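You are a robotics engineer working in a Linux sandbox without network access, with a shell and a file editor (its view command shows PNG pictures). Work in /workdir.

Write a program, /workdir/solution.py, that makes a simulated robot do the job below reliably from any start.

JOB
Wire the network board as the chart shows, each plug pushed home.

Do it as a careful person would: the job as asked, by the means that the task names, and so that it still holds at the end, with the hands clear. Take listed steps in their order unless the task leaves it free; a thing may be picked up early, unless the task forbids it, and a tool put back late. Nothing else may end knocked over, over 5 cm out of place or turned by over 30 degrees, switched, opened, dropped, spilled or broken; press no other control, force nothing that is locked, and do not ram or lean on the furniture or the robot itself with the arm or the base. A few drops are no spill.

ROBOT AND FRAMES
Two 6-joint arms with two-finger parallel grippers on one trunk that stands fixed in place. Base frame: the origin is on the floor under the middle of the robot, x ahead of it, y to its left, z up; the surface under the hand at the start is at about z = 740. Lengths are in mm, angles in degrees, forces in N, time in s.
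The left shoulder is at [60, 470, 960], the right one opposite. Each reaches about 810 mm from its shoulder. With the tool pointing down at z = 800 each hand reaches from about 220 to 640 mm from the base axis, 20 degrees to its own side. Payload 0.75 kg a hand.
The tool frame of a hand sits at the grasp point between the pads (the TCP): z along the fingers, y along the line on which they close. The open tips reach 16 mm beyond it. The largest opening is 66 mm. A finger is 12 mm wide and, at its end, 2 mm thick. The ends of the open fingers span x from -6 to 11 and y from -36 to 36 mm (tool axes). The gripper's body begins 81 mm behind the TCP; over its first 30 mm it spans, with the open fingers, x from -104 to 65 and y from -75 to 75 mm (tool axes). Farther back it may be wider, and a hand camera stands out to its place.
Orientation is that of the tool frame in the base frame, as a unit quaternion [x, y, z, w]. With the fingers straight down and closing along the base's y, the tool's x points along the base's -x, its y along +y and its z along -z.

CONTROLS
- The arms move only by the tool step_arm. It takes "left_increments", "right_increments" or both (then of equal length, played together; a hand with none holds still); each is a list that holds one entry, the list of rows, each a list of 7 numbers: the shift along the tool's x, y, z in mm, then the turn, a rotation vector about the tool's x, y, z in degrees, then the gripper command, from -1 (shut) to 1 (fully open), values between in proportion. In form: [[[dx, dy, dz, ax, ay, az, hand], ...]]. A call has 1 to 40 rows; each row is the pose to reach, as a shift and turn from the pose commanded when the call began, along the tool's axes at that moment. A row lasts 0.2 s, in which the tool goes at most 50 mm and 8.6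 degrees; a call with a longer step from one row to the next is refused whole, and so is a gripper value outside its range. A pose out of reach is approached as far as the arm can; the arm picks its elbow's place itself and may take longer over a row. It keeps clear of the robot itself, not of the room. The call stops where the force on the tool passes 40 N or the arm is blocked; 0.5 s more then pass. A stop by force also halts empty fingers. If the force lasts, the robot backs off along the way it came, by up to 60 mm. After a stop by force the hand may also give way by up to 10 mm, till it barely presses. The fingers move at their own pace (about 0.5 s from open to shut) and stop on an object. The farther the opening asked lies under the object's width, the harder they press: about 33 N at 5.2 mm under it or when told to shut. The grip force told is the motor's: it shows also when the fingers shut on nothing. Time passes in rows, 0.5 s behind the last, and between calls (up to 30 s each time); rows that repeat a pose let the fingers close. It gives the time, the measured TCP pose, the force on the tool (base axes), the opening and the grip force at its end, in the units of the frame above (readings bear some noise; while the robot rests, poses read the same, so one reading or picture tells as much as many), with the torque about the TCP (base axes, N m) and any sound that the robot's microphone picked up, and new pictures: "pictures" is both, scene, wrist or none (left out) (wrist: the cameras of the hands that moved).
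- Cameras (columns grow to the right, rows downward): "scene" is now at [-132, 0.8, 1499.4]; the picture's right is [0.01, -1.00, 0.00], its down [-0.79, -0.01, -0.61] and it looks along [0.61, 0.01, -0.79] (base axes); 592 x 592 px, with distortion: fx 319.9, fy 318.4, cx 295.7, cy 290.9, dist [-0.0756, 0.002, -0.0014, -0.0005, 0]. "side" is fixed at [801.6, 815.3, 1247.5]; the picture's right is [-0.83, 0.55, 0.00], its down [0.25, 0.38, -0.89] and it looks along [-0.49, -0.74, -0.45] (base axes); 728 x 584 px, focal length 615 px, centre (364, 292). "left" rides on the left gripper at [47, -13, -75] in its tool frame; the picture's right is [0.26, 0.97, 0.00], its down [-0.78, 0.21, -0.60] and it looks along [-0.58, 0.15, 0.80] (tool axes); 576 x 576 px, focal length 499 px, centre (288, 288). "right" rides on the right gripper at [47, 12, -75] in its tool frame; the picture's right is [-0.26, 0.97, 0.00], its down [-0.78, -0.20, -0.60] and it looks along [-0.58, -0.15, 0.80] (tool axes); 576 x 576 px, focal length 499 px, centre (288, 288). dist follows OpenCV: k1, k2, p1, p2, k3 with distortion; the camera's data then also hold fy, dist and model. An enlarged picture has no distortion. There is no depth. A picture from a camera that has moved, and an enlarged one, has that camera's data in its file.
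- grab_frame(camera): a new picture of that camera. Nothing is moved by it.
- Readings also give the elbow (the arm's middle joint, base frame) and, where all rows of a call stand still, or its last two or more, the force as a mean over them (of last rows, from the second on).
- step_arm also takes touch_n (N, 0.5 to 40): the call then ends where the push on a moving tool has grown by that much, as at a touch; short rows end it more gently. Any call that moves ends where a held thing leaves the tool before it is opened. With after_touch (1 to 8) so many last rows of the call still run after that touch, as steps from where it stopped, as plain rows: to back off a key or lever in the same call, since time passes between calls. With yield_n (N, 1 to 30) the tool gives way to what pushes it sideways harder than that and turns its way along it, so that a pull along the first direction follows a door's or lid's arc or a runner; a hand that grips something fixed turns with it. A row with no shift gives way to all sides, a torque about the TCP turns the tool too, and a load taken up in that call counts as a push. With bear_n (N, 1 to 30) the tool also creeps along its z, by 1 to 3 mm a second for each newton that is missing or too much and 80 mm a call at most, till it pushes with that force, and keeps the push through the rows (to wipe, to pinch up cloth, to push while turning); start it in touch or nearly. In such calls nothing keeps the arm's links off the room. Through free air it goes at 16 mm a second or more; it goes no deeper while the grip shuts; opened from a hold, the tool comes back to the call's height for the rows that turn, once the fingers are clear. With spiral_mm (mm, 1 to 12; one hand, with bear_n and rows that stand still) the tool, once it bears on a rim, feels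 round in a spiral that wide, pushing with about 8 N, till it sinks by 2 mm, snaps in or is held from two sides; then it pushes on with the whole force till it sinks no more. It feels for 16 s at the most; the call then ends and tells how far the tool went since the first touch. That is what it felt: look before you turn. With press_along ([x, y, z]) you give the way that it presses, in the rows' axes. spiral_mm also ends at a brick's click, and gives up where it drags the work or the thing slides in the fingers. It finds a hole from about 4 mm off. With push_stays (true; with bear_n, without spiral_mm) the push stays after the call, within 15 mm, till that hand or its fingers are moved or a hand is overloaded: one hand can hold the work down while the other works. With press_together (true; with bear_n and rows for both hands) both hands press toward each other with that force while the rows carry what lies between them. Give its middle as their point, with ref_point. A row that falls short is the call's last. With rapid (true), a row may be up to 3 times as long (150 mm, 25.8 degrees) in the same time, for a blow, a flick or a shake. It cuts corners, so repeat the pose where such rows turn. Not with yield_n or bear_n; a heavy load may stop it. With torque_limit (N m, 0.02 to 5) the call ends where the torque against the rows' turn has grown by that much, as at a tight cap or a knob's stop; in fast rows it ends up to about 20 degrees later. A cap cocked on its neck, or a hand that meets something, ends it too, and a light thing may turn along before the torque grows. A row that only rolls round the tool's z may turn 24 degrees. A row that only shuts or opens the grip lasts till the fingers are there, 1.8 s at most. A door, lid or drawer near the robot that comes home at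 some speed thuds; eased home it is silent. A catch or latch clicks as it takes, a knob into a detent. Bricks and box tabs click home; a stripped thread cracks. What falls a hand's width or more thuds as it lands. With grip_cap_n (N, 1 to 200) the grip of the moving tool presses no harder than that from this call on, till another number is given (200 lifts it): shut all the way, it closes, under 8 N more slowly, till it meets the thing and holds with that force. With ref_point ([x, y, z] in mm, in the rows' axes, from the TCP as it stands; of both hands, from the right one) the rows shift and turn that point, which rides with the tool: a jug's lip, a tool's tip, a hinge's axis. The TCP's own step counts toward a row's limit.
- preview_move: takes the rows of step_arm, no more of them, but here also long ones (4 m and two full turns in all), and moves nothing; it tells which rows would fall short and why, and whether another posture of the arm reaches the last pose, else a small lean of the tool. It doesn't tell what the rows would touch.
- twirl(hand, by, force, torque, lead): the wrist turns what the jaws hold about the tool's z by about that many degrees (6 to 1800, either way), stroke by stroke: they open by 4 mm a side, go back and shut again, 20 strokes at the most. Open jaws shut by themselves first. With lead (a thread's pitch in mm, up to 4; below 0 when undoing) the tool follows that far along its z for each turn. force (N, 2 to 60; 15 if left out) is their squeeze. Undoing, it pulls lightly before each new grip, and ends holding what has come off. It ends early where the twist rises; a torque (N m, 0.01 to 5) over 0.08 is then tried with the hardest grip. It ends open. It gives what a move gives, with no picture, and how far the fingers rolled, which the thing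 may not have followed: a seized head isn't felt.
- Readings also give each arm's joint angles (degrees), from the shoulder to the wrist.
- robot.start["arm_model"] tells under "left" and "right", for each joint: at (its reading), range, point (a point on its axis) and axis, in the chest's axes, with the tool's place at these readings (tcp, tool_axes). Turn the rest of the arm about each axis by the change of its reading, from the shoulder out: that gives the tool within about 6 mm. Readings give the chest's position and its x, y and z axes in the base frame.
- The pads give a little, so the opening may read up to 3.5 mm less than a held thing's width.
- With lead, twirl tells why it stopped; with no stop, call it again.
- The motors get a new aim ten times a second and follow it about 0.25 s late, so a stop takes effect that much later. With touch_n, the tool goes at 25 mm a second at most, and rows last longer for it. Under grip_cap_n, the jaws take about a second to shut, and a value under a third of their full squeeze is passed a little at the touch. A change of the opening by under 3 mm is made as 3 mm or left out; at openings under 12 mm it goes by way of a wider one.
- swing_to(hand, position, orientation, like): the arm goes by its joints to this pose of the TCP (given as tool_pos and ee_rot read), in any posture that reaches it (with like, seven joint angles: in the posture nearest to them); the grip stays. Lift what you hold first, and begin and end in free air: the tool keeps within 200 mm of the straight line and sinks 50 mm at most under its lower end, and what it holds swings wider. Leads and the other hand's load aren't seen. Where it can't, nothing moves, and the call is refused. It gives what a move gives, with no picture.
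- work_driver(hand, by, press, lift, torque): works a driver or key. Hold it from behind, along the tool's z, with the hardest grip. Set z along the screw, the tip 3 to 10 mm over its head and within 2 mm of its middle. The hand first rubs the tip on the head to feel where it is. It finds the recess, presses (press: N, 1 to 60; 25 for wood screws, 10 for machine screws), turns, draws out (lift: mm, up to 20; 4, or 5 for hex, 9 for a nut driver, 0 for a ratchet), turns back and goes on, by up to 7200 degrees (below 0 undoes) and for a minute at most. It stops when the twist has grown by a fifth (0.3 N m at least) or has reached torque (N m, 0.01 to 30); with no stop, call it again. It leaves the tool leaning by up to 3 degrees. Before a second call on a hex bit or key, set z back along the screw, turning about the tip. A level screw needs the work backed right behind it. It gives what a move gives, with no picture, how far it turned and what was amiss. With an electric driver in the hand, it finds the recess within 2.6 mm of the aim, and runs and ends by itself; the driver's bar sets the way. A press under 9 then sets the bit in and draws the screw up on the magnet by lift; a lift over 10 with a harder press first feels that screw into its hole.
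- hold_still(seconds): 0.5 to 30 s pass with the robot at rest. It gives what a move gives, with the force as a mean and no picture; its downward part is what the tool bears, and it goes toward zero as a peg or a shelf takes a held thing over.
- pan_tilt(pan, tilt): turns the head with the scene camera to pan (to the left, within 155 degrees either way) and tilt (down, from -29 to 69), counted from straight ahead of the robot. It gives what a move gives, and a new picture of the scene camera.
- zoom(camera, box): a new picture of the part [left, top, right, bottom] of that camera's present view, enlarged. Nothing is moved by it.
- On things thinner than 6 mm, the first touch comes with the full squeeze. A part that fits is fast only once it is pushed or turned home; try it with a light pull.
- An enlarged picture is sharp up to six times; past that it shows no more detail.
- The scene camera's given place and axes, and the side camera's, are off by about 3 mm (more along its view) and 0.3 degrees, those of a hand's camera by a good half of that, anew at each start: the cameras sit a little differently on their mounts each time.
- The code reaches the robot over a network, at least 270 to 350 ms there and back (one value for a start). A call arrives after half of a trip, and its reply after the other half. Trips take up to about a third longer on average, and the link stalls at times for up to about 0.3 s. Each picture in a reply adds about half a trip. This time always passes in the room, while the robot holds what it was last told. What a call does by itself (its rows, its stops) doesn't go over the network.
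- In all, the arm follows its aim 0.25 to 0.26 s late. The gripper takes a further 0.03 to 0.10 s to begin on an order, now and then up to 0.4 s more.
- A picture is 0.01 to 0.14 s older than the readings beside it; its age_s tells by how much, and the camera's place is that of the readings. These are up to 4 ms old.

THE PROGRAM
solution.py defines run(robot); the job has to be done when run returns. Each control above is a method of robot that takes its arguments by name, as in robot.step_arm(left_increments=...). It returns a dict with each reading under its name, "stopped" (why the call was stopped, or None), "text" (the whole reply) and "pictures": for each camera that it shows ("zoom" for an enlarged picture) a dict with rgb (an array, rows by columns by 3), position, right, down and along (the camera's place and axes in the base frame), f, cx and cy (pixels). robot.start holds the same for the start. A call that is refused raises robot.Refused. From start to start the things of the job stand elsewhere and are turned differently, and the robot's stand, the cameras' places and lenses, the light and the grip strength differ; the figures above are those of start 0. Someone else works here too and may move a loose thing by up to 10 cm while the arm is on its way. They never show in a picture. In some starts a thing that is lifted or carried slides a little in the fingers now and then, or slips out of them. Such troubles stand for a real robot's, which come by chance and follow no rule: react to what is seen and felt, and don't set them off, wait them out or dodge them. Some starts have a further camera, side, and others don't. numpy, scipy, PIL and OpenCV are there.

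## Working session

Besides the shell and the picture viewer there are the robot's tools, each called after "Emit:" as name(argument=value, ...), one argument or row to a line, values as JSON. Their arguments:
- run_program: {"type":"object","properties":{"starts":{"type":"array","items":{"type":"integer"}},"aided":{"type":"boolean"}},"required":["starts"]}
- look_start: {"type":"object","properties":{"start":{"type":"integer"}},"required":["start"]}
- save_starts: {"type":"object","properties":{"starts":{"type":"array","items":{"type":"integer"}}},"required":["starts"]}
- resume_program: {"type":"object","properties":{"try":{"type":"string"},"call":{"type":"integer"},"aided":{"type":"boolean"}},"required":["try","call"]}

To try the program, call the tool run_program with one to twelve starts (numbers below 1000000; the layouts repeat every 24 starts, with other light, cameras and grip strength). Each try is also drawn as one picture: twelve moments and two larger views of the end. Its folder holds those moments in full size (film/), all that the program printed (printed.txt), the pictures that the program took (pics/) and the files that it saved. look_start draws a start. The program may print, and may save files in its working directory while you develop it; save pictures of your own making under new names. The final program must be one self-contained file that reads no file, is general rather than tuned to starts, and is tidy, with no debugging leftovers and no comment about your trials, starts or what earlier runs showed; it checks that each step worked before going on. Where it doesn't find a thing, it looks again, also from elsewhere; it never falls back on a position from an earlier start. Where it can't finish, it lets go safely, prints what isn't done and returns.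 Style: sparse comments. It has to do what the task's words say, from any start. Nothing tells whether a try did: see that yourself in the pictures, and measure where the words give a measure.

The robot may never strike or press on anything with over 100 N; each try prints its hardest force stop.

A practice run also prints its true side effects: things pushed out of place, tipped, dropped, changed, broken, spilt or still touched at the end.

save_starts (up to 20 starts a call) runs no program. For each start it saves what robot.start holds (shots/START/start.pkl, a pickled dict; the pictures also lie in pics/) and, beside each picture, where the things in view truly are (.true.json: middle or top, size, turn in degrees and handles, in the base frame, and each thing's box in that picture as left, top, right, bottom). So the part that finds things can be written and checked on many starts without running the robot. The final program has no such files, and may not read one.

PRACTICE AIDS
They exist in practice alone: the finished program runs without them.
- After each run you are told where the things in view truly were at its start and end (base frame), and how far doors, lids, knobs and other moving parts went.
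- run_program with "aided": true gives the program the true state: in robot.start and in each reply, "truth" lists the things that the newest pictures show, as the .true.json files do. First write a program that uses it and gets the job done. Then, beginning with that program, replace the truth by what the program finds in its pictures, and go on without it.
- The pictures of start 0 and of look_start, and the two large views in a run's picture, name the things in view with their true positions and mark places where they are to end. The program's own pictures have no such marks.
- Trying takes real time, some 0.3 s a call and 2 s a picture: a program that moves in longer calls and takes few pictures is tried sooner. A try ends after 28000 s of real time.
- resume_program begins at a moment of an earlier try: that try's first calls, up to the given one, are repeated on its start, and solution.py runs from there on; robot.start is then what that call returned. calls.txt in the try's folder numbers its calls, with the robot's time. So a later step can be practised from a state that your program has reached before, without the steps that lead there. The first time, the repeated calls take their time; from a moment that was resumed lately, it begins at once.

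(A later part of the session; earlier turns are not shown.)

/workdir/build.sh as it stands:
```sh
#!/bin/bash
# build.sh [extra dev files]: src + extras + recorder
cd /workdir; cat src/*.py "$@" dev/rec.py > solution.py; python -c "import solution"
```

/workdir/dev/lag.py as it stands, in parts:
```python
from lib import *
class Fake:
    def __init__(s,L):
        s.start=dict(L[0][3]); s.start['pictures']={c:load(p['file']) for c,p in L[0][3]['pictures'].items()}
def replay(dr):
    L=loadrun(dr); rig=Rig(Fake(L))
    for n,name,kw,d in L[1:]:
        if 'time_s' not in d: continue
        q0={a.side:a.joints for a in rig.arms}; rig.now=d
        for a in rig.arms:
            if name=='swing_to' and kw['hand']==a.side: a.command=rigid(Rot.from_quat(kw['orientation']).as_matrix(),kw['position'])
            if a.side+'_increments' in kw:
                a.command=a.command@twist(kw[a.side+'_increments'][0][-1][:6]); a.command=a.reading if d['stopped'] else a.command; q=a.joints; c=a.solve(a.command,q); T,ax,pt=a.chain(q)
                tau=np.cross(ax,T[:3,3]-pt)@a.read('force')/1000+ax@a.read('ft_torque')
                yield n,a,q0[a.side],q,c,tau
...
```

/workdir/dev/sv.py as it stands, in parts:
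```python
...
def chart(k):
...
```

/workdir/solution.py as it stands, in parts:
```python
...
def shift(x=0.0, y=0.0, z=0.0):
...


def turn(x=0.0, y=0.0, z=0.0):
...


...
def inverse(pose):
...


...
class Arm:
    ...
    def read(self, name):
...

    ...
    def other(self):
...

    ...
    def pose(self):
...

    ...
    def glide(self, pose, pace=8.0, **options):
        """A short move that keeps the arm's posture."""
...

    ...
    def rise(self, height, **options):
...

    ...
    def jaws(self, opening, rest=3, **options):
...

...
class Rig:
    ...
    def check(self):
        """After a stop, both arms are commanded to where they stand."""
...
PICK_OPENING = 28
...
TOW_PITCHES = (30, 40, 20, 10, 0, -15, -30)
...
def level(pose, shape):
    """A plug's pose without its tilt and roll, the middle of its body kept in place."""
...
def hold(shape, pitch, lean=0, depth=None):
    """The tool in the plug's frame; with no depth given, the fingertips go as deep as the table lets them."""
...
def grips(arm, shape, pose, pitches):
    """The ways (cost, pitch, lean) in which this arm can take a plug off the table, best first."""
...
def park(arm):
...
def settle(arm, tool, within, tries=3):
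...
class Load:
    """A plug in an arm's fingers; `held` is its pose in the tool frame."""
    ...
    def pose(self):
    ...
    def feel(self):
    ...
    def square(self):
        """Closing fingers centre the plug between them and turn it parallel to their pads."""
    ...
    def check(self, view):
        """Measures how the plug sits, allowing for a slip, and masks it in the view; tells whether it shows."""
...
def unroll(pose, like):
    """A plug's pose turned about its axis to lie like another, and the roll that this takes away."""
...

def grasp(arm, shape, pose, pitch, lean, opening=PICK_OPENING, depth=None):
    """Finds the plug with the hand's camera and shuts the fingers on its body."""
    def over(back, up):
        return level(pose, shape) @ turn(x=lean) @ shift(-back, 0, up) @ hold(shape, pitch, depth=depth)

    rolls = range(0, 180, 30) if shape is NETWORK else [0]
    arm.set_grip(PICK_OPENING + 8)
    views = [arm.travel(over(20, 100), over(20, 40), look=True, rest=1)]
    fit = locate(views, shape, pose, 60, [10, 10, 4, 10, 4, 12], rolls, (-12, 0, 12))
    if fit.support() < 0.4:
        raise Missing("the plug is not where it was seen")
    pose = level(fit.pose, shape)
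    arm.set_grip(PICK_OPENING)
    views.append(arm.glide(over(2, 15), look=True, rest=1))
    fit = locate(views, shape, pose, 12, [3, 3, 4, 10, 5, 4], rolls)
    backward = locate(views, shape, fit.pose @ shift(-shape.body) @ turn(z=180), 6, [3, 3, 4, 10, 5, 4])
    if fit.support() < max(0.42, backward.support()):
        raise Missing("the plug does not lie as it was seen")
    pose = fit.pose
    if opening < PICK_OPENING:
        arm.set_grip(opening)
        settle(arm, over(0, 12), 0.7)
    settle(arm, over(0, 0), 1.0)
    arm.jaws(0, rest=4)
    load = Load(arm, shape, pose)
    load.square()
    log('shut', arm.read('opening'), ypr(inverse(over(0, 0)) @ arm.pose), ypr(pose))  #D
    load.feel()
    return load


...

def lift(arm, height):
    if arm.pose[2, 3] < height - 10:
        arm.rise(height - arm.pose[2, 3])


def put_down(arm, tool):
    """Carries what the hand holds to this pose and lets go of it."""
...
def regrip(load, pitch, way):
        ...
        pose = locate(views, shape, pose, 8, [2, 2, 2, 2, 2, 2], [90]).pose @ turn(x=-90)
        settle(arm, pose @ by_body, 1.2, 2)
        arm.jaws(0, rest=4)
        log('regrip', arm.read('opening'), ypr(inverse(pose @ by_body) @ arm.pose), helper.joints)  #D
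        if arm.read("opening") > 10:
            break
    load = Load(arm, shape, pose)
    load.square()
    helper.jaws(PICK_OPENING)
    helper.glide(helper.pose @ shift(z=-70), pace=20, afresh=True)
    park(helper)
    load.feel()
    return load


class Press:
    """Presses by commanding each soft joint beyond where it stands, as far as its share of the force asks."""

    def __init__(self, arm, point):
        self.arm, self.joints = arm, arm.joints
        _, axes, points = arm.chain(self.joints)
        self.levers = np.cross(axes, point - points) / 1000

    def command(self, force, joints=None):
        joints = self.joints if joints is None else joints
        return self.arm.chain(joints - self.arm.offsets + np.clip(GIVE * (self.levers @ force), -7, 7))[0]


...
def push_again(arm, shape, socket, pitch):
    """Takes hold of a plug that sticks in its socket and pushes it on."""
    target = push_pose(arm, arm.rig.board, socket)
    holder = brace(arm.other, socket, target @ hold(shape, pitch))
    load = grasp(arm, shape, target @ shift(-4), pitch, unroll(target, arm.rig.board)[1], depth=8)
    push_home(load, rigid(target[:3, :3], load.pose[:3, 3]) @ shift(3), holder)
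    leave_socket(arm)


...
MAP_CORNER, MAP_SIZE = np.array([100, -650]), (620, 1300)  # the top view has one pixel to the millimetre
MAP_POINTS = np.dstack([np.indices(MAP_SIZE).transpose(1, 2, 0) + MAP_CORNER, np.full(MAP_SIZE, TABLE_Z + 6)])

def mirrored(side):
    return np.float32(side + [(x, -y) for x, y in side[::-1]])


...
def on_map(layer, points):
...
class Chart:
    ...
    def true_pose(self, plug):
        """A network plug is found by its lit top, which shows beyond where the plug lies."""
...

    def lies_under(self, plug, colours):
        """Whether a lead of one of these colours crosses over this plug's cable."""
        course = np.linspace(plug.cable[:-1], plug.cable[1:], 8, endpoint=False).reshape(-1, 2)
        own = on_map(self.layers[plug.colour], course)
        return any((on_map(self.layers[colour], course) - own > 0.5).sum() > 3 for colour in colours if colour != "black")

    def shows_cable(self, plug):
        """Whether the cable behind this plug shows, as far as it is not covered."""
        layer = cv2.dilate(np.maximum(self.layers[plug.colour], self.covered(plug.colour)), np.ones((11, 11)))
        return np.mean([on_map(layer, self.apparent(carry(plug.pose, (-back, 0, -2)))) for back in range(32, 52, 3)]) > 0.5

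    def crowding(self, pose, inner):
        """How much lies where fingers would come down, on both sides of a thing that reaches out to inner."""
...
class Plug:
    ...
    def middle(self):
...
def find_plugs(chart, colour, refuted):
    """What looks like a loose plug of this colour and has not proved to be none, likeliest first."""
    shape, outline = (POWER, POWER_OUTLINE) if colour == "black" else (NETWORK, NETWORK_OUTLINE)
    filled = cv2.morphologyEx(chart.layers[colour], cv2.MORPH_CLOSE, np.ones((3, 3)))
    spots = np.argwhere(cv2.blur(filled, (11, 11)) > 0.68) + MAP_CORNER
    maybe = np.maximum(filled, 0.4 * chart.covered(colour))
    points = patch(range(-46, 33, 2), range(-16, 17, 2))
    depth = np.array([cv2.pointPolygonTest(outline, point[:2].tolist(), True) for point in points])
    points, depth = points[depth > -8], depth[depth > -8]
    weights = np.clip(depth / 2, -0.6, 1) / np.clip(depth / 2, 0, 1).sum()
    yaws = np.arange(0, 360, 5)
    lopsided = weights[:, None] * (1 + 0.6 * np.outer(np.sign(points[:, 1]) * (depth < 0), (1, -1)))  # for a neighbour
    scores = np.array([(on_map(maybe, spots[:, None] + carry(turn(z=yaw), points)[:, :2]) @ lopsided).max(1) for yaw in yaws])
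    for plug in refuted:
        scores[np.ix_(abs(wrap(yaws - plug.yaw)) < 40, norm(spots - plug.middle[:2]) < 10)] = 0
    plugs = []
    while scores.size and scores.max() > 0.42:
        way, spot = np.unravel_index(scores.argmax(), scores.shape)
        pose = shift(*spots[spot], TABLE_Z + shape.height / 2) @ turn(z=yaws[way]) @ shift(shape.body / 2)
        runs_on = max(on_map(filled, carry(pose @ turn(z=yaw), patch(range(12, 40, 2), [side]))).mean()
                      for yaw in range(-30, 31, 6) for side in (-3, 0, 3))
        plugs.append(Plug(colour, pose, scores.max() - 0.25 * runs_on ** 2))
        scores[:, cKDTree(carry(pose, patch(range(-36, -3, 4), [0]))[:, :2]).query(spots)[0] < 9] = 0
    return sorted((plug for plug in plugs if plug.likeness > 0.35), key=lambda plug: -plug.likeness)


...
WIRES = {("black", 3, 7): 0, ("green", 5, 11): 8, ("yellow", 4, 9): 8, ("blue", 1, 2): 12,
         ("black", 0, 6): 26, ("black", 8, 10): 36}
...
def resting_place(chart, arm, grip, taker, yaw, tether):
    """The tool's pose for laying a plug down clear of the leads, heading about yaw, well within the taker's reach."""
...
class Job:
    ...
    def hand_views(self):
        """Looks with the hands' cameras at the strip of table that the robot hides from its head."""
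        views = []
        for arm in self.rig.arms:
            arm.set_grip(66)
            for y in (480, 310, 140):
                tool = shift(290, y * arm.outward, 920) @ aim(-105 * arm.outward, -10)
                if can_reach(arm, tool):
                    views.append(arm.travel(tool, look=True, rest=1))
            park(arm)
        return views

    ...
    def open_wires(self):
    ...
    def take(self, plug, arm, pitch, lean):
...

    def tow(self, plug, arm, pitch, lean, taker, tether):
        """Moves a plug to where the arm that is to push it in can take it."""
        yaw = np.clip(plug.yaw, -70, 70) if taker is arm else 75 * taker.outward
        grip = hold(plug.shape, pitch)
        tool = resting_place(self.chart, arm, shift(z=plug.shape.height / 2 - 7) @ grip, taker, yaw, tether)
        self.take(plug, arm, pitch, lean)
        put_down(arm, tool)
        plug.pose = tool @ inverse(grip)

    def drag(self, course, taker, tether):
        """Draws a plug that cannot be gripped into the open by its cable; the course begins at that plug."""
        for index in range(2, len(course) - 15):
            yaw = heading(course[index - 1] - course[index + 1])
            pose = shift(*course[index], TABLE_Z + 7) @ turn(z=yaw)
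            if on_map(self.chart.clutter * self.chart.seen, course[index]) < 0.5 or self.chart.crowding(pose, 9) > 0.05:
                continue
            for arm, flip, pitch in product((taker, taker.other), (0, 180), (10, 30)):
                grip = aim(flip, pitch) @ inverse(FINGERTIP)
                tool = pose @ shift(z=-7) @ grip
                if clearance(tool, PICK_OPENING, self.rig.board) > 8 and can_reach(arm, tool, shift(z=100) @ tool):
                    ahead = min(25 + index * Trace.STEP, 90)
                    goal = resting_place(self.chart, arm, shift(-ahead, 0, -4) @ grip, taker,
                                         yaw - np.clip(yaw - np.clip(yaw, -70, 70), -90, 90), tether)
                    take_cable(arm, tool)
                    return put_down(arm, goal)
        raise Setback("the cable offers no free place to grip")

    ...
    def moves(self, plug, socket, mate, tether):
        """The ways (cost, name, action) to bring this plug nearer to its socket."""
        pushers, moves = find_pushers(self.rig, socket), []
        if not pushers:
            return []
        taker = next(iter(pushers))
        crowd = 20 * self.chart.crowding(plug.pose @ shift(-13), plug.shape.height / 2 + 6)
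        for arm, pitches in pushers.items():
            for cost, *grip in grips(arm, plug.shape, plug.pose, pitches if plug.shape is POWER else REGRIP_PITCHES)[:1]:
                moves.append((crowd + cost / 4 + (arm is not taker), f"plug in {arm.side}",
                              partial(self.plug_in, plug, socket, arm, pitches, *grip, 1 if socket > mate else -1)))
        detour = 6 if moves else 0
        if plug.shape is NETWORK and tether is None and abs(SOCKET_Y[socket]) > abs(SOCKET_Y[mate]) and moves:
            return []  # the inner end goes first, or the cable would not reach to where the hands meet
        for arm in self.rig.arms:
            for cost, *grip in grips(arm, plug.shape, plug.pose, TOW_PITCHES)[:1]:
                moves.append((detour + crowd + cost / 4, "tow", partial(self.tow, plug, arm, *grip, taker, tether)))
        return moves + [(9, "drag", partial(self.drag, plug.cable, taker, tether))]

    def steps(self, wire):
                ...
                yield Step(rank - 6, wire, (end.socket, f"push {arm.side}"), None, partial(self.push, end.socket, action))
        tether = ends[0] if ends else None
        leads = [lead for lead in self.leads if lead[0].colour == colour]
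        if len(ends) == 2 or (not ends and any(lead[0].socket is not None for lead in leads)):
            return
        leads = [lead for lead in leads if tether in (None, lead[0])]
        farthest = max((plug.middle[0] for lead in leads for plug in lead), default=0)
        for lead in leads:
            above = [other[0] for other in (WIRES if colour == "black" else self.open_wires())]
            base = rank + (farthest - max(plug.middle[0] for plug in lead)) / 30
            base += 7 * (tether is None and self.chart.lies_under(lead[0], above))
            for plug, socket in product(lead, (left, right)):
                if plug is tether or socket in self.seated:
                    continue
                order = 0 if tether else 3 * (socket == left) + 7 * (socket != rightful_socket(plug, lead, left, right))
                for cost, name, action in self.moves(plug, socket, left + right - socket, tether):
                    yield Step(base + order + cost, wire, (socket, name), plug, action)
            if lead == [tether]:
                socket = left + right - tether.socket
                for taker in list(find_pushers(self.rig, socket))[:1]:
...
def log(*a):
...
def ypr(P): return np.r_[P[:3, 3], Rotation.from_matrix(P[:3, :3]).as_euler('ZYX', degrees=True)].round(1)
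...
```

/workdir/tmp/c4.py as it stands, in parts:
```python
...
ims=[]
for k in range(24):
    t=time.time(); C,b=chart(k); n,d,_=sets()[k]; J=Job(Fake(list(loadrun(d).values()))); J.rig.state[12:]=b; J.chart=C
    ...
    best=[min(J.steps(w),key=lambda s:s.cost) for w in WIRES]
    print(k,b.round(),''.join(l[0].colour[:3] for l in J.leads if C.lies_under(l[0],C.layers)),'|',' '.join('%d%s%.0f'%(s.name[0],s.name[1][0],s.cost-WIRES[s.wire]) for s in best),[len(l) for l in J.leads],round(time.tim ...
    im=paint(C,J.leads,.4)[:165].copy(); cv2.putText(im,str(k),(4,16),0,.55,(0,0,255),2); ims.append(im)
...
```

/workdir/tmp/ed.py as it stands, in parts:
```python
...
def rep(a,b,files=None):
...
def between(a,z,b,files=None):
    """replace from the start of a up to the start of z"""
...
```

View /workdir/tmp/m.png

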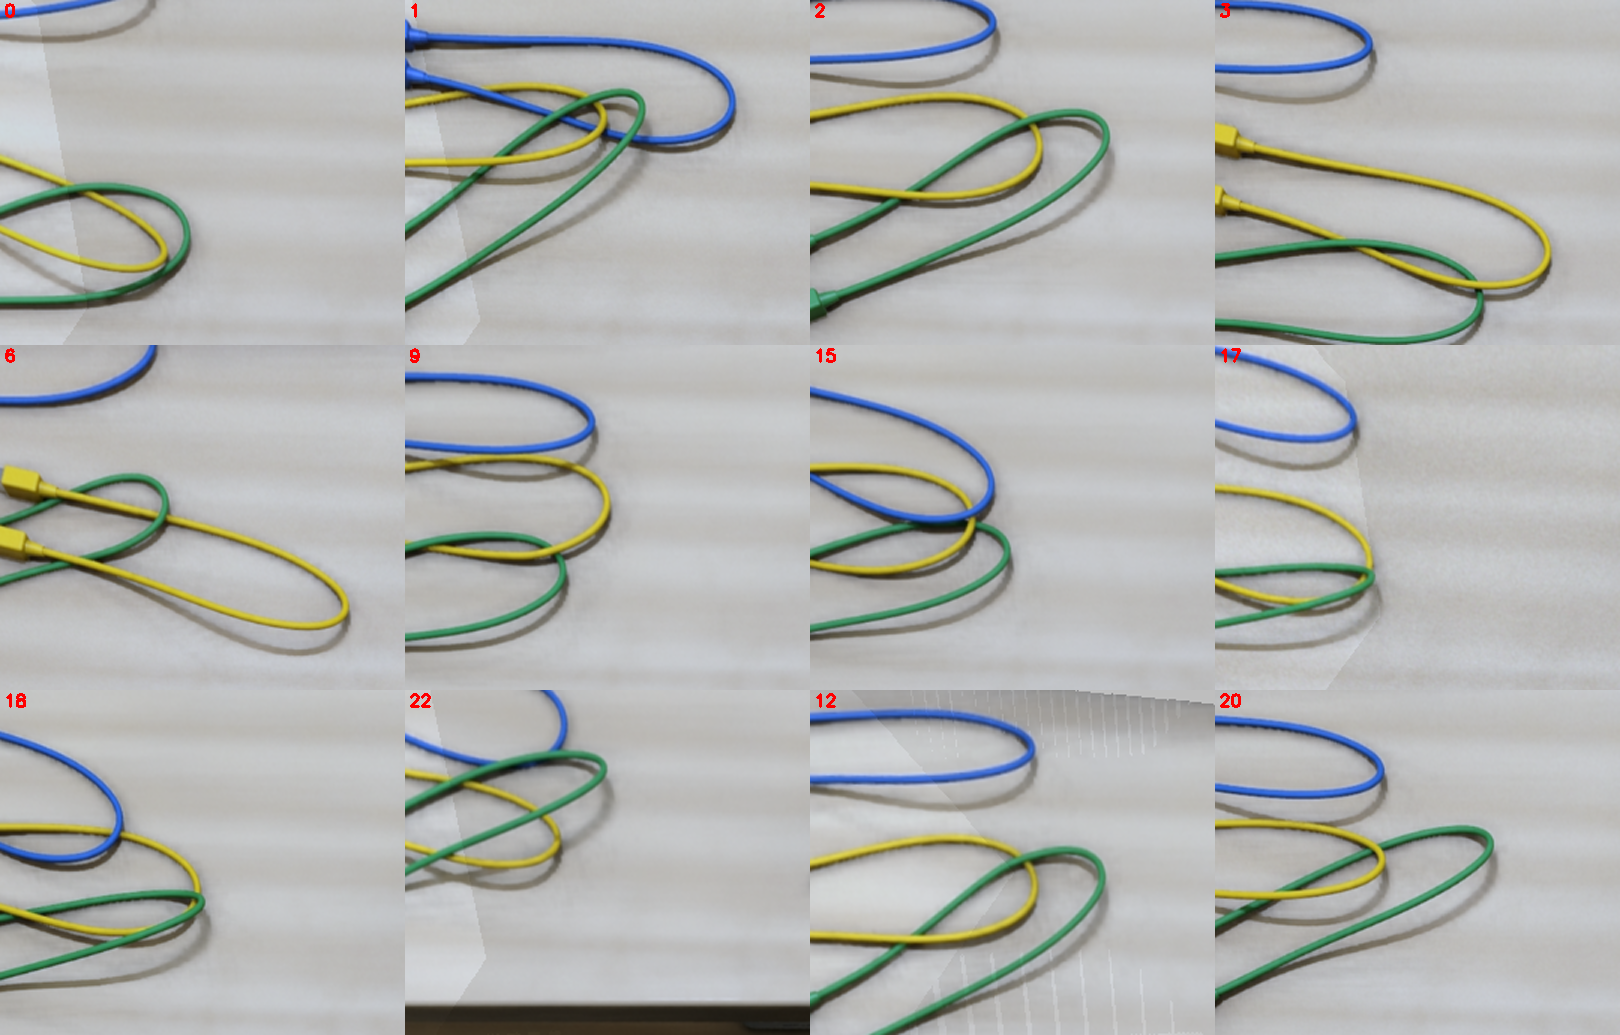

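```bash
cd /workdir
cat > tmp/p4.py <<'E'
from ed import *
rep('''opening=PICK_OPENING, depth=None):
    """Finds the plug with the hand's camera and shuts the fingers on its body."""
    def over(back, up):
        return level(pose, shape) @ turn(x=lean) @ shift(-back, 0, up) @ hold(shape, pitch, depth=depth)
''','''opening=PICK_OPENING, behind=0, depth=None):
    """Finds the plug with the hand's camera and shuts the fingers on its body, or so far behind; gives its pose."""
    def over(back, up):
        return level(pose, shape) @ turn(x=lean) @ shift(-back, 0, up) @ hold(shape, pitch, depth=depth)
''')
between('''        settle(arm, over(0, 12), 0.7)''','def lift(arm','''        settle(arm, over(behind, 12), 0.7)
    settle(arm, over(behind, -2 * (behind > 0)), 1.0)
    arm.jaws(0, rest=4)
    log('shut', arm.read('opening'), ypr(inverse(over(behind, 0)) @ arm.pose), ypr(pose))  #D
    return pose


def take_hold(arm, shape, pose):
    load = Load(arm, shape, pose)
    load.square()
    load.feel()
    return load


def pick(arm, shape, *grip):
    load = take_hold(arm, shape, grasp(arm, shape, *grip))
    load.check(arm.glide(load.tool(load.pose @ shift(z=50)), pace=12, afresh=True, look=True, rest=1))
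    return load


''')
rep('''    load = grasp(arm, shape, target @ shift(-4), pitch, unroll(target, arm.rig.board)[1], depth=8)
''','''    load = take_hold(arm, shape, grasp(arm, shape, target @ shift(-4), pitch, unroll(target, arm.rig.board)[1], depth=8))
''')
between('''    load = Load(arm, shape, pose)
    load.square()
    helper.jaws''','class Press:','''    helper.jaws(PICK_OPENING)
    load = take_hold(arm, shape, pose)
    helper.glide(helper.pose @ shift(z=-70), pace=20, afresh=True)
    park(helper)
    return load


''')
rep('''    arm.jaws(0, rest=4)
    arm.rise(30)
''','''    arm.jaws(0, rest=4)
    lift_cable(arm)


def lift_cable(arm):
    arm.rise(30)
''')
between('    def tow(self','    def drag(self','''    def tow(self, plug, arm, pitch, lean, taker, tether, behind):
        """Moves a plug, held by its body or just behind it, to where the arm that is to push it in can take it."""
        yaw = np.clip(plug.yaw, -70, 70) if taker is arm else 75 * taker.outward
        grip = shift(-behind) @ hold(plug.shape, pitch)
        tool = resting_place(self.chart, arm, shift(z=plug.shape.height / 2 - 7) @ grip, taker, yaw, tether)
        if behind:
            grasp(arm, plug.shape, self.chart.true_pose(plug), pitch, lean, 13, behind)
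            lift_cable(arm)
        else:
            self.take(plug, arm, pitch, lean)
        put_down(arm, tool)
        plug.pose = tool @ inverse(grip)

''')
between('''        for arm in self.rig.arms:
            for cost, *grip in grips(arm, plug.shape, plug.pose, TOW_PITCHES)''','''        return moves + [(9''','''        behind = plug.shape.tail - 10
        by_cable = 6 + 5 * self.chart.crowding(plug.pose @ shift(-plug.shape.tail), 7)
        for arm, (name, back, dear) in product(self.rig.arms, (("tow", 0, detour + crowd), ("pull", behind, by_cable))):
            for cost, *grip in grips(arm, plug.shape, plug.pose @ shift(-back), TOW_PITCHES)[:1]:
                moves.append((dear + cost / 4, name, partial(self.tow, plug, arm, *grip, taker, tether, back)))
''')
between('''            above = [other[0] for other''','''            for plug, socket in product(lead''','''            above = [other for other in WIRES if rank >= 0 and self.chart.lies_under(lead[0], other[0])]
            base = max([rank + 2 * bool(above)] + [WIRES[other] + 2 for other in above if other in self.open_wires()])
            base += (farthest - max(plug.middle[0] for plug in lead)) / (30 if rank <= 0 else 60)
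''')
between('    def lies_under(self','    def shows_cable','''    def lies_under(self, plug, colour):
        """Whether a network lead of this colour crosses over the plug's cable."""
        course = np.linspace(plug.cable[:-1], plug.cable[1:], 8, endpoint=False).reshape(-1, 2)
        return colour != "black" and (on_map(self.layers[colour] - self.layers[plug.colour], course) > 0.5).sum() > 3

''')
rep('''    spots = np.argwhere(cv2.blur(filled, (11, 11)) > 0.68) + MAP_CORNER
''','''    spots = np.argwhere((cv2.blur(filled, (11, 11)) > 0.68) & WORKING_AREA) + MAP_CORNER
''')
rep('''

def mirrored(side)''','''WORKING_AREA = (np.abs(MAP_POINTS[..., :2]) < (580, 520)).all(2)


def mirrored(side)''')
E
PYTHONPATH=tmp python tmp/p4.py && ./build.sh && python -m pyflakes solution.py 2>/dev/null | head; sed -i 's/range(24)/(1,12,21,22)/; s/if C.lies_under(l\[0\],C.layers)/if 0/' tmp/c4.py; python tmp/c4.py
```

```text
1 [524.  59.  -1.]  | 7p2 11t2 9t6 2p8 6p3 10p2 [2, 2, 2, 2, 2, 2] 16.0
12 [455. -35.  -5.]  | 7p2 11t2 9t2 2p0 6p1 10p1 [2, 2, 1, 2, 2, 1] 15.0
21 [484. -79.  -1.]  | 7p6 5l3 9t0 2p1 6p4 10p4 [2, 2, 1, 2, 2, 1] 12.7
22 [560.  62.  -2.]  | 3t3 11t3 9t2 2p2 6t2 10p3 [2, 2, 2, 2, 2, 2] 13.7
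```

Emit:
run_program(
  starts=[72,77,85,88,49,55,60,70],
  aided=true,
)

```text
start 72: the program ran to its end; ended at 2607 s after 910 calls; force stops 0; side effects: none; picture: runs/020_start72/film.png
truly, at the start (base frame, mm): network board middle [573.0, 51.0, 815.0], turned -91.0 degrees; blue network lead middle [466.0, 281.0, 751.0]; network plug middle [435.0, 409.0, 747.0], turned 36.0 degrees; network plug middle [475.0, 414.0, 747.0], turned 30.0 degrees; yellow network lead middle [318.0, 265.0, 753.0]; network plug middle [348.0, 394.0, 747.0], turned 10.0 degrees; network plug middle [386.0, 380.0, 747.0], turned 1.0 degrees; green network lead middle [291.0, 258.0, 746.0]; network plug middle [242.0, 380.0, 748.0], turned 46.0 degrees; network plug middle [281.0, 391.0, 747.0], turned 49.0 degrees; black power lead middle [337.0, -278.0, 743.0]; power plug middle [323.0, -148.0, 745.0], turned 0.0 degrees; power plug middle [363.0, -148.0, 745.0], turned 0.0 degrees; black power lead middle [227.0, -236.0, 742.0]; power plug middle [229.0, -105.0, 745.0], turned -7.0 degrees; power plug middle [269.0, -110.0, 745.0], turned -7.0 degrees
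truly, at the end (base frame, mm): network board middle [599.0, 54.0, 815.0], turned -95.0 degrees; blue network lead middle [483.0, 245.0, 778.0]; network plug middle [543.0, 311.0, 774.0], turned 82.0 degrees; network plug middle [536.0, 237.0, 774.0], turned 87.0 degrees; yellow network lead middle [451.0, 10.0, 766.0]; network plug middle [529.0, 156.0, 774.0], turned 87.0 degrees; network plug middle [504.0, -110.0, 774.0], turned -95.0 degrees; green network lead middle [441.0, -50.0, 764.0]; network plug middle [525.0, 115.0, 774.0], turned -97.0 degrees; network plug middle [494.0, -226.0, 774.0], turned -95.0 degrees; black power lead middle [428.0, 206.0, 757.0]; power plug middle [544.0, 353.0, 774.0], turned -93.0 degrees; power plug middle [517.0, 44.0, 774.0], turned 82.0 degrees; black power lead middle [376.0, -94.0, 760.0]; power plug middle [509.0, -40.0, 775.0], turned -97.0 degrees; power plug middle [499.0, -153.0, 774.0], turned -94.0 degrees
trying again: the left arm cannot reach [338. 101. 859.]
12 of 12 plugs are home

start 77: the program ran to its end; ended at 3109 s after 1060 calls; force stops 0; side effects: none; picture: runs/020_start77/film.png
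truly, at the start (base frame, mm): network board middle [596.0, 49.0, 815.0], turned -92.0 degrees; blue network lead middle [482.0, 281.0, 751.0]; network plug middle [439.0, 405.0, 747.0], turned 42.0 degrees; network plug middle [478.0, 414.0, 747.0], turned 36.0 degrees; yellow network lead middle [360.0, 269.0, 750.0]; network plug middle [334.0, 399.0, 747.0], turned 32.0 degrees; network plug middle [373.0, 401.0, 747.0], turned 25.0 degrees; green network lead middle [271.0, 268.0, 751.0]; network plug middle [238.0, 396.0, 748.0], turned 37.0 degrees; network plug middle [277.0, 402.0, 747.0], turned 30.0 degrees; black power lead middle [337.0, -278.0, 744.0]; power plug middle [324.0, -148.0, 745.0], turned 0.0 degrees; power plug middle [364.0, -148.0, 745.0], turned 0.0 degrees; black power lead middle [278.0, -213.0, 743.0]; power plug middle [246.0, -86.0, 745.0], turned 8.0 degrees; power plug middle [285.0, -81.0, 745.0], turned 8.0 degrees
truly, at the end (base frame, mm): network board middle [633.0, 52.0, 815.0], turned -99.0 degrees; blue network lead middle [531.0, 252.0, 775.0]; network plug middle [594.0, 312.0, 774.0], turned 79.0 degrees; network plug middle [582.0, 238.0, 774.0], turned 83.0 degrees; yellow network lead middle [447.0, 45.0, 760.0]; network plug middle [570.0, 157.0, 774.0], turned -97.0 degrees; network plug middle [528.0, -107.0, 774.0], turned 83.0 degrees; green network lead middle [455.0, -40.0, 761.0]; network plug middle [563.0, 116.0, 774.0], turned -97.0 degrees; network plug middle [510.0, -222.0, 774.0], turned 81.0 degrees; black power lead middle [480.0, 211.0, 757.0]; power plug middle [551.0, 47.0, 774.0], turned -97.0 degrees; power plug middle [598.0, 354.0, 774.0], turned -97.0 degrees; black power lead middle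 [401.0, -77.0, 759.0]; power plug middle [537.0, -37.0, 774.0], turned -99.0 degrees; black power lead middle [439.0, 112.0, 752.0]
trying again: the socket is not seen
trying again: the socket is not seen
trying again: the fingers missed the cable
12 of 12 plugs are home

start 85: the program ran to its end; ended at 2957 s after 1026 calls; force stops 1, the hardest at 40 N; side effects: none; picture: runs/020_start85/film.png
truly, at the start (base frame, mm): network board middle [571.0, -55.0, 815.0], turned -96.0 degrees; blue network lead middle [437.0, 241.0, 751.0]; network plug middle [418.0, 371.0, 747.0], turned 31.0 degrees; network plug middle [458.0, 373.0, 747.0], turned 26.0 degrees; yellow network lead middle [350.0, 210.0, 750.0]; network plug middle [327.0, 341.0, 748.0], turned 31.0 degrees; network plug middle [367.0, 342.0, 747.0], turned 23.0 degrees; green network lead middle [270.0, 165.0, 751.0]; network plug middle [236.0, 293.0, 748.0], turned 38.0 degrees; network plug middle [275.0, 298.0, 747.0], turned 30.0 degrees; black power lead middle [337.0, -278.0, 743.0]; power plug middle [323.0, -148.0, 745.0], turned 0.0 degrees; power plug middle [363.0, -148.0, 745.0], turned 0.0 degrees; black power lead middle [249.0, -311.0, 743.0]; power plug middle [233.0, -181.0, 745.0], turned 1.0 degrees; power plug middle [273.0, -180.0, 745.0], turned 1.0 degrees
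truly, at the end (base frame, mm): network board middle [586.0, -59.0, 815.0], turned -95.0 degrees; blue network lead middle [408.0, 167.0, 765.0]; network plug middle [528.0, 198.0, 774.0], turned -95.0 degrees; network plug middle [522.0, 125.0, 774.0], turned 85.0 degrees; yellow network lead middle [391.0, -85.0, 758.0]; network plug middle [515.0, 42.0, 775.0], turned -92.0 degrees; network plug middle [493.0, -222.0, 774.0], turned -97.0 degrees; green network lead middle [402.0, -161.0, 758.0]; network plug middle [512.0, 0.0, 774.0], turned -93.0 degrees; network plug middle [483.0, -339.0, 774.0], turned -97.0 degrees; black power lead middle [342.0, -194.0, 751.0]; power plug middle [497.0, -153.0, 774.0], turned -94.0 degrees; power plug middle [364.0, -147.0, 746.0], turned 1.0 degrees; black power lead middle [413.0, 94.0, 764.0]; power plug middle [530.0, 240.0, 774.0], turned -94.0 degrees; power plug middle [504.0, -69.0, 774.0], turned -95.0 degrees
the push was cut short: stopped in row 9 (right hand): the arm was blocked; the commanded pose is now the measured one
the push was cut short: stopped in row 3 (left hand): the force on the tool passed its limit at 40 N (the readings are from after the stop); the commanded pose is now the measured one
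trying again: the fingers do not hold the plug's body
trying again: the plug does not lie as it was seen
trying again: the fingers do not hold the plug's body
trying again: the fingers do not hold the plug's body
trying again: the plug does not lie as it was seen
trying again: swing_to was refused: it found no way there; nothing moved
trying again: the fingers missed the cable
trying again: the fingers missed the cable
not done: the black lead from battery 5 V to drive 5 V
11 of 12 plugs are home

start 88: the program ran to its end; ended at 3084 s after 1053 calls; force stops 0; side effects: none; picture: runs/020_start88/film.png
truly, at the start (base frame, mm): network board middle [574.0, -10.0, 815.0], turned -95.0 degrees; blue network lead middle [467.0, 249.0, 751.0]; network plug middle [452.0, 381.0, 747.0], turned 29.0 degrees; network plug middle [492.0, 381.0, 747.0], turned 24.0 degrees; yellow network lead middle [388.0, 250.0, 751.0]; network plug middle [337.0, 372.0, 747.0], turned 45.0 degrees; network plug middle [376.0, 383.0, 747.0], turned 37.0 degrees; green network lead middle [280.0, 227.0, 751.0]; network plug middle [246.0, 355.0, 748.0], turned 38.0 degrees; network plug middle [286.0, 361.0, 747.0], turned 30.0 degrees; black power lead middle [340.0, -278.0, 743.0]; power plug middle [324.0, -148.0, 745.0], turned 0.0 degrees; power plug middle [365.0, -148.0, 745.0], turned 1.0 degrees; black power lead middle [252.0, -245.0, 743.0]; power plug middle [235.0, -116.0, 745.0], turned 2.0 degrees; power plug middle [275.0, -115.0, 745.0], turned 2.0 degrees
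truly, at the end (base frame, mm): network board middle [598.0, -13.0, 815.0], turned -90.0 degrees; blue network lead middle [407.0, 220.0, 764.0]; network plug middle [520.0, 238.0, 774.0], turned 90.0 degrees; network plug middle [519.0, 165.0, 774.0], turned 91.0 degrees; yellow network lead middle [414.0, -47.0, 763.0]; network plug middle [519.0, 82.0, 774.0], turned -88.0 degrees; network plug middle [517.0, -184.0, 774.0], turned 91.0 degrees; green network lead middle [427.0, -126.0, 761.0]; network plug middle [519.0, 40.0, 774.0], turned -88.0 degrees; network plug middle [516.0, -301.0, 774.0], turned 88.0 degrees; black power lead middle [387.0, -172.0, 762.0]; power plug middle [516.0, -114.0, 775.0], turned -101.0 degrees; power plug middle [515.0, -228.0, 774.0], turned -92.0 degrees; black power lead middle [413.0, 133.0, 770.0]; power plug middle [518.0, 281.0, 774.0], turned -89.0 degrees; power plug middle [517.0, -29.0, 774.0], turned -87.0 degrees
trying again: the plug has slipped too far in the fingers
trying again: the fingers do not hold the plug's body
trying again: the plug does not lie as it was seen
12 of 12 plugs are home

start 49: the program ran to its end; ended at 2704 s after 924 calls; force stops 0; side effects: none; picture: runs/020_start49/film.png
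truly, at the start (base frame, mm): network board middle [591.0, 61.0, 815.0], turned -91.0 degrees; blue network lead middle [404.0, 162.0, 745.0]; network plug middle [411.0, 292.0, 748.0], turned -99.0 degrees; network plug middle [435.0, 291.0, 747.0], turned 13.0 degrees; yellow network lead middle [372.0, 247.0, 749.0]; network plug middle [344.0, 377.0, 747.0], turned 34.0 degrees; network plug middle [383.0, 381.0, 747.0], turned -17.0 degrees; green network lead middle [330.0, 207.0, 754.0]; network plug middle [244.0, 309.0, 748.0], turned 117.0 degrees; network plug middle [278.0, 329.0, 747.0], turned 47.0 degrees; black power lead middle [337.0, -278.0, 743.0]; power plug middle [323.0, -148.0, 745.0], turned 0.0 degrees; power plug middle [363.0, -148.0, 745.0], turned 0.0 degrees; black power lead middle [258.0, -232.0, 743.0]; power plug middle [234.0, -104.0, 745.0], turned 4.0 degrees; power plug middle [274.0, -101.0, 745.0], turned 5.0 degrees
truly, at the end (base frame, mm): network board middle [482.0, 47.0, 815.0], turned -85.0 degrees; blue network lead middle [284.0, 201.0, 760.0]; network plug middle [379.0, 288.0, 774.0], turned -82.0 degrees; network plug middle [386.0, 216.0, 774.0], turned 93.0 degrees; yellow network lead middle [361.0, -24.0, 769.0]; network plug middle [393.0, 133.0, 774.0], turned -82.0 degrees; network plug middle [418.0, -132.0, 774.0], turned -84.0 degrees; green network lead middle [388.0, -73.0, 768.0]; network plug middle [398.0, 92.0, 774.0], turned 96.0 degrees; network plug middle [429.0, -248.0, 774.0], turned 93.0 degrees; black power lead middle [290.0, 152.0, 765.0]; power plug middle [374.0, 331.0, 774.0], turned -85.0 degrees; power plug middle [402.0, 21.0, 774.0], turned -86.0 degrees; black power lead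 middle [189.0, -250.0, 717.0]; power plug middle [230.0, -85.0, 746.0], turned -22.0 degrees; power plug middle [326.0, -322.0, 746.0], turned -98.0 degrees
trying again: the board is not seen
trying again: a pose was out of reach
trying again: the board is not seen
trying again: the board is not seen
trying again: the board is not seen
trying again: the board is not seen
trying again: the socket is not seen
trying again: swing_to was refused: it found no way there; nothing moved
not done: the black lead from battery 5 V to drive 5 V
10 of 12 plugs are home

start 55: the program ran to its end; ended at 2780 s after 965 calls; force stops 0; side effects: none; picture: runs/020_start55/film.png
truly, at the start (base frame, mm): network board middle [580.0, -76.0, 815.0], turned -89.0 degrees; blue network lead middle [400.0, 241.0, 745.0]; network plug middle [404.0, 374.0, 747.0], turned -15.0 degrees; network plug middle [443.0, 367.0, 747.0], turned 9.0 degrees; yellow network lead middle [393.0, 120.0, 750.0]; network plug middle [331.0, 237.0, 748.0], turned 50.0 degrees; network plug middle [367.0, 251.0, 748.0], turned 21.0 degrees; green network lead middle [232.0, 184.0, 751.0]; network plug middle [252.0, 315.0, 747.0], turned 14.0 degrees; network plug middle [290.0, 304.0, 747.0], turned 7.0 degrees; black power lead middle [337.0, -328.0, 743.0]; power plug middle [323.0, -198.0, 745.0], turned 0.0 degrees; power plug middle [363.0, -198.0, 745.0], turned 0.0 degrees; black power lead middle [270.0, -224.0, 743.0]; power plug middle [233.0, -99.0, 745.0], turned 10.0 degrees; power plug middle [273.0, -92.0, 745.0], turned 10.0 degrees
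truly, at the end (base frame, mm): network board middle [598.0, -73.0, 815.0], turned -91.0 degrees; blue network lead middle [393.0, 140.0, 759.0]; network plug middle [524.0, 179.0, 774.0], turned -90.0 degrees; network plug middle [522.0, 106.0, 774.0], turned 88.0 degrees; yellow network lead middle [445.0, -110.0, 774.0]; network plug middle [521.0, 24.0, 774.0], turned 89.0 degrees; network plug middle [515.0, -244.0, 774.0], turned 91.0 degrees; green network lead middle [438.0, -189.0, 765.0]; network plug middle [513.0, -359.0, 774.0], turned -94.0 degrees; network plug middle [520.0, -19.0, 774.0], turned -89.0 degrees; black power lead middle [415.0, 67.0, 767.0]; power plug middle [522.0, 222.0, 774.0], turned -90.0 degrees; power plug middle [517.0, -89.0, 774.0], turned -86.0 degrees; black power lead middle [386.0, -230.0, 760.0]; power plug middle [515.0, -173.0, 774.0], turned -92.0 degrees; power plug middle [512.0, -287.0, 774.0], turned -92.0 degrees
trying again: the plug is not where it was seen
trying again: the plug has slipped too far in the fingers
trying again: swing_to was refused: it found no way there; nothing moved
trying again: swing_to was refused: it found no way there; nothing moved
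trying again: the plug does not lie as it was seen
12 of 12 plugs are home

start 60: the program ran to its end; ended at 1122 s after 347 calls; force stops 0; side effects: none; picture: runs/020_start60/film.png
truly, at the start (base frame, mm): network board middle [522.0, -47.0, 815.0], turned -95.0 degrees; blue network lead middle [414.0, 222.0, 751.0]; network plug middle [395.0, 353.0, 747.0], turned 31.0 degrees; network plug middle [435.0, 354.0, 747.0], turned 27.0 degrees; yellow network lead middle [322.0, 222.0, 746.0]; network plug middle [286.0, 349.0, 747.0], turned 39.0 degrees; network plug middle [326.0, 355.0, 747.0], turned 25.0 degrees; green network lead middle [287.0, 166.0, 751.0]; network plug middle [206.0, 272.0, 748.0], turned 109.0 degrees; network plug middle [242.0, 290.0, 747.0], turned 40.0 degrees; black power lead middle [283.0, -328.0, 744.0]; power plug middle [267.0, -199.0, 745.0], turned 6.0 degrees; power plug middle [314.0, -198.0, 745.0], turned 1.0 degrees; black power lead middle [283.0, -242.0, 743.0]; power plug middle [197.0, -142.0, 745.0], turned 33.0 degrees; power plug middle [231.0, -120.0, 745.0], turned 34.0 degrees
truly, at the end (base frame, mm): network board middle [522.0, -47.0, 815.0], turned -95.0 degrees; blue network lead middle [414.0, 222.0, 751.0]; network plug middle [395.0, 353.0, 747.0], turned 31.0 degrees; network plug middle [435.0, 354.0, 747.0], turned 27.0 degrees; yellow network lead middle [405.0, -41.0, 781.0]; network plug middle [451.0, 55.0, 774.0], turned 84.0 degrees; network plug middle [418.0, -138.0, 749.0], turned 124.0 degrees; green network lead middle [315.0, 60.0, 749.0]; network plug middle [243.0, 172.0, 748.0], turned 110.0 degrees; network plug middle [284.0, 190.0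, 749.0], turned 17.0 degrees; black power lead middle [283.0, -328.0, 743.0]; power plug middle [266.0, -198.0, 746.0], turned 5.0 degrees; power plug middle [314.0, -198.0, 746.0], turned 0.0 degrees; black power lead middle [283.0, -242.0, 743.0]; power plug middle [197.0, -142.0, 745.0], turned 33.0 degrees; power plug middle [231.0, -120.0, 746.0], turned 34.0 degrees
trying again: the plug is not where it was seen
trying again: the plug is not where it was seen
trying again: the plug does not lie as it was seen
trying again: the plug is not where it was seen
trying again: the fingers missed the cable
trying again: the plug does not lie as it was seen
trying again: the fingers missed the cable
trying again: the plug does not lie as it was seen
not done: the green lead from router LAN 2 to hub LAN
not done: the yellow lead from router LAN 1 to drive LAN
not done: the blue lead from modem LAN to router WAN
not done: the black lead from modem 9 V to battery 9 V
not done: the black lead from battery 5 V to drive 5 V
3 of 12 plugs are home

start 70: the program ran to its end; ended at 3699 s after 1257 calls; force stops 3, the hardest at 51 N; side effects: nb board was pushed out of place; picture: runs/020_start70/film.png
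truly, at the start (base frame, mm): network board middle [631.0, 67.0, 815.0], turned -92.0 degrees; blue network lead middle [462.0, 277.0, 744.0]; network plug middle [478.0, 409.0, 747.0], turned 10.0 degrees; network plug middle [517.0, 398.0, 747.0], turned 5.0 degrees; yellow network lead middle [379.0, 281.0, 749.0]; network plug middle [389.0, 414.0, 747.0], turned -19.0 degrees; network plug middle [428.0, 405.0, 747.0], turned 9.0 degrees; green network lead middle [371.0, 245.0, 756.0]; network plug middle [305.0, 359.0, 747.0], turned 50.0 degrees; network plug middle [342.0, 375.0, 748.0], turned 78.0 degrees; black power lead middle [387.0, -278.0, 743.0]; power plug middle [373.0, -148.0, 745.0], turned 0.0 degrees; power plug middle [413.0, -148.0, 745.0], turned 0.0 degrees; black power lead middle [358.0, -137.0, 743.0]; power plug middle [304.0, -18.0, 745.0], turned 19.0 degrees; power plug middle [342.0, -5.0, 745.0], turned 19.0 degrees
truly, at the end (base frame, mm): network board middle [524.0, -99.0, 815.0], turned -79.0 degrees; blue network lead middle [277.0, 91.0, 748.0]; network plug middle [396.0, 130.0, 774.0], turned -77.0 degrees; network plug middle [412.0, 60.0, 774.0], turned 101.0 degrees; yellow network lead middle [397.0, -197.0, 759.0]; network plug middle [428.0, -22.0, 774.0], turned -76.0 degrees; network plug middle [480.0, -284.0, 774.0], turned -76.0 degrees; green network lead middle [400.0, -231.0, 759.0]; network plug middle [502.0, -398.0, 773.0], turned 101.0 degrees; network plug middle [436.0, -62.0, 774.0], turned 101.0 degrees; black power lead middle [288.0, -73.0, 692.0]; power plug middle [447.0, -132.0, 774.0], turned -80.0 degrees; power plug middle [248.0, -42.0, 495.0], turned 72.0 degrees; black power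 lead middle [327.0, -113.0, 755.0]; power plug middle [343.0, 112.0, 778.0], turned -61.0 degrees; power plug middle [364.0, -301.0, 746.0], turned -55.0 degrees
the push was cut short: stopped in row 3 (right hand): the force on the tool passed its limit at 40 N (the readings are from after the stop); the commanded pose is now the measured one
trying again: the plug does not lie as it was seen
trying again: the right arm cannot reach [295. -89. 854.]
trying again: the right arm cannot reach [295. -89. 854.]
trying again: the socket is not seen
trying again: swing_to was refused: it found no way there; nothing moved
trying again: swing_to was refused: it found no way there; nothing moved
trying again: stopped (right hand): the force on the tool passed its limit at 51 N (the readings are from after the stop); the commanded pose is now the measured one
trying again: stopped (right hand): the force on the tool passed its limit at 49 N (the readings are from after the stop); the commanded pose is now the measured one
not done: the black lead from modem 9 V to battery 9 V
not done: the black lead from battery 5 V to drive 5 V
9 of 12 plugs are home
```

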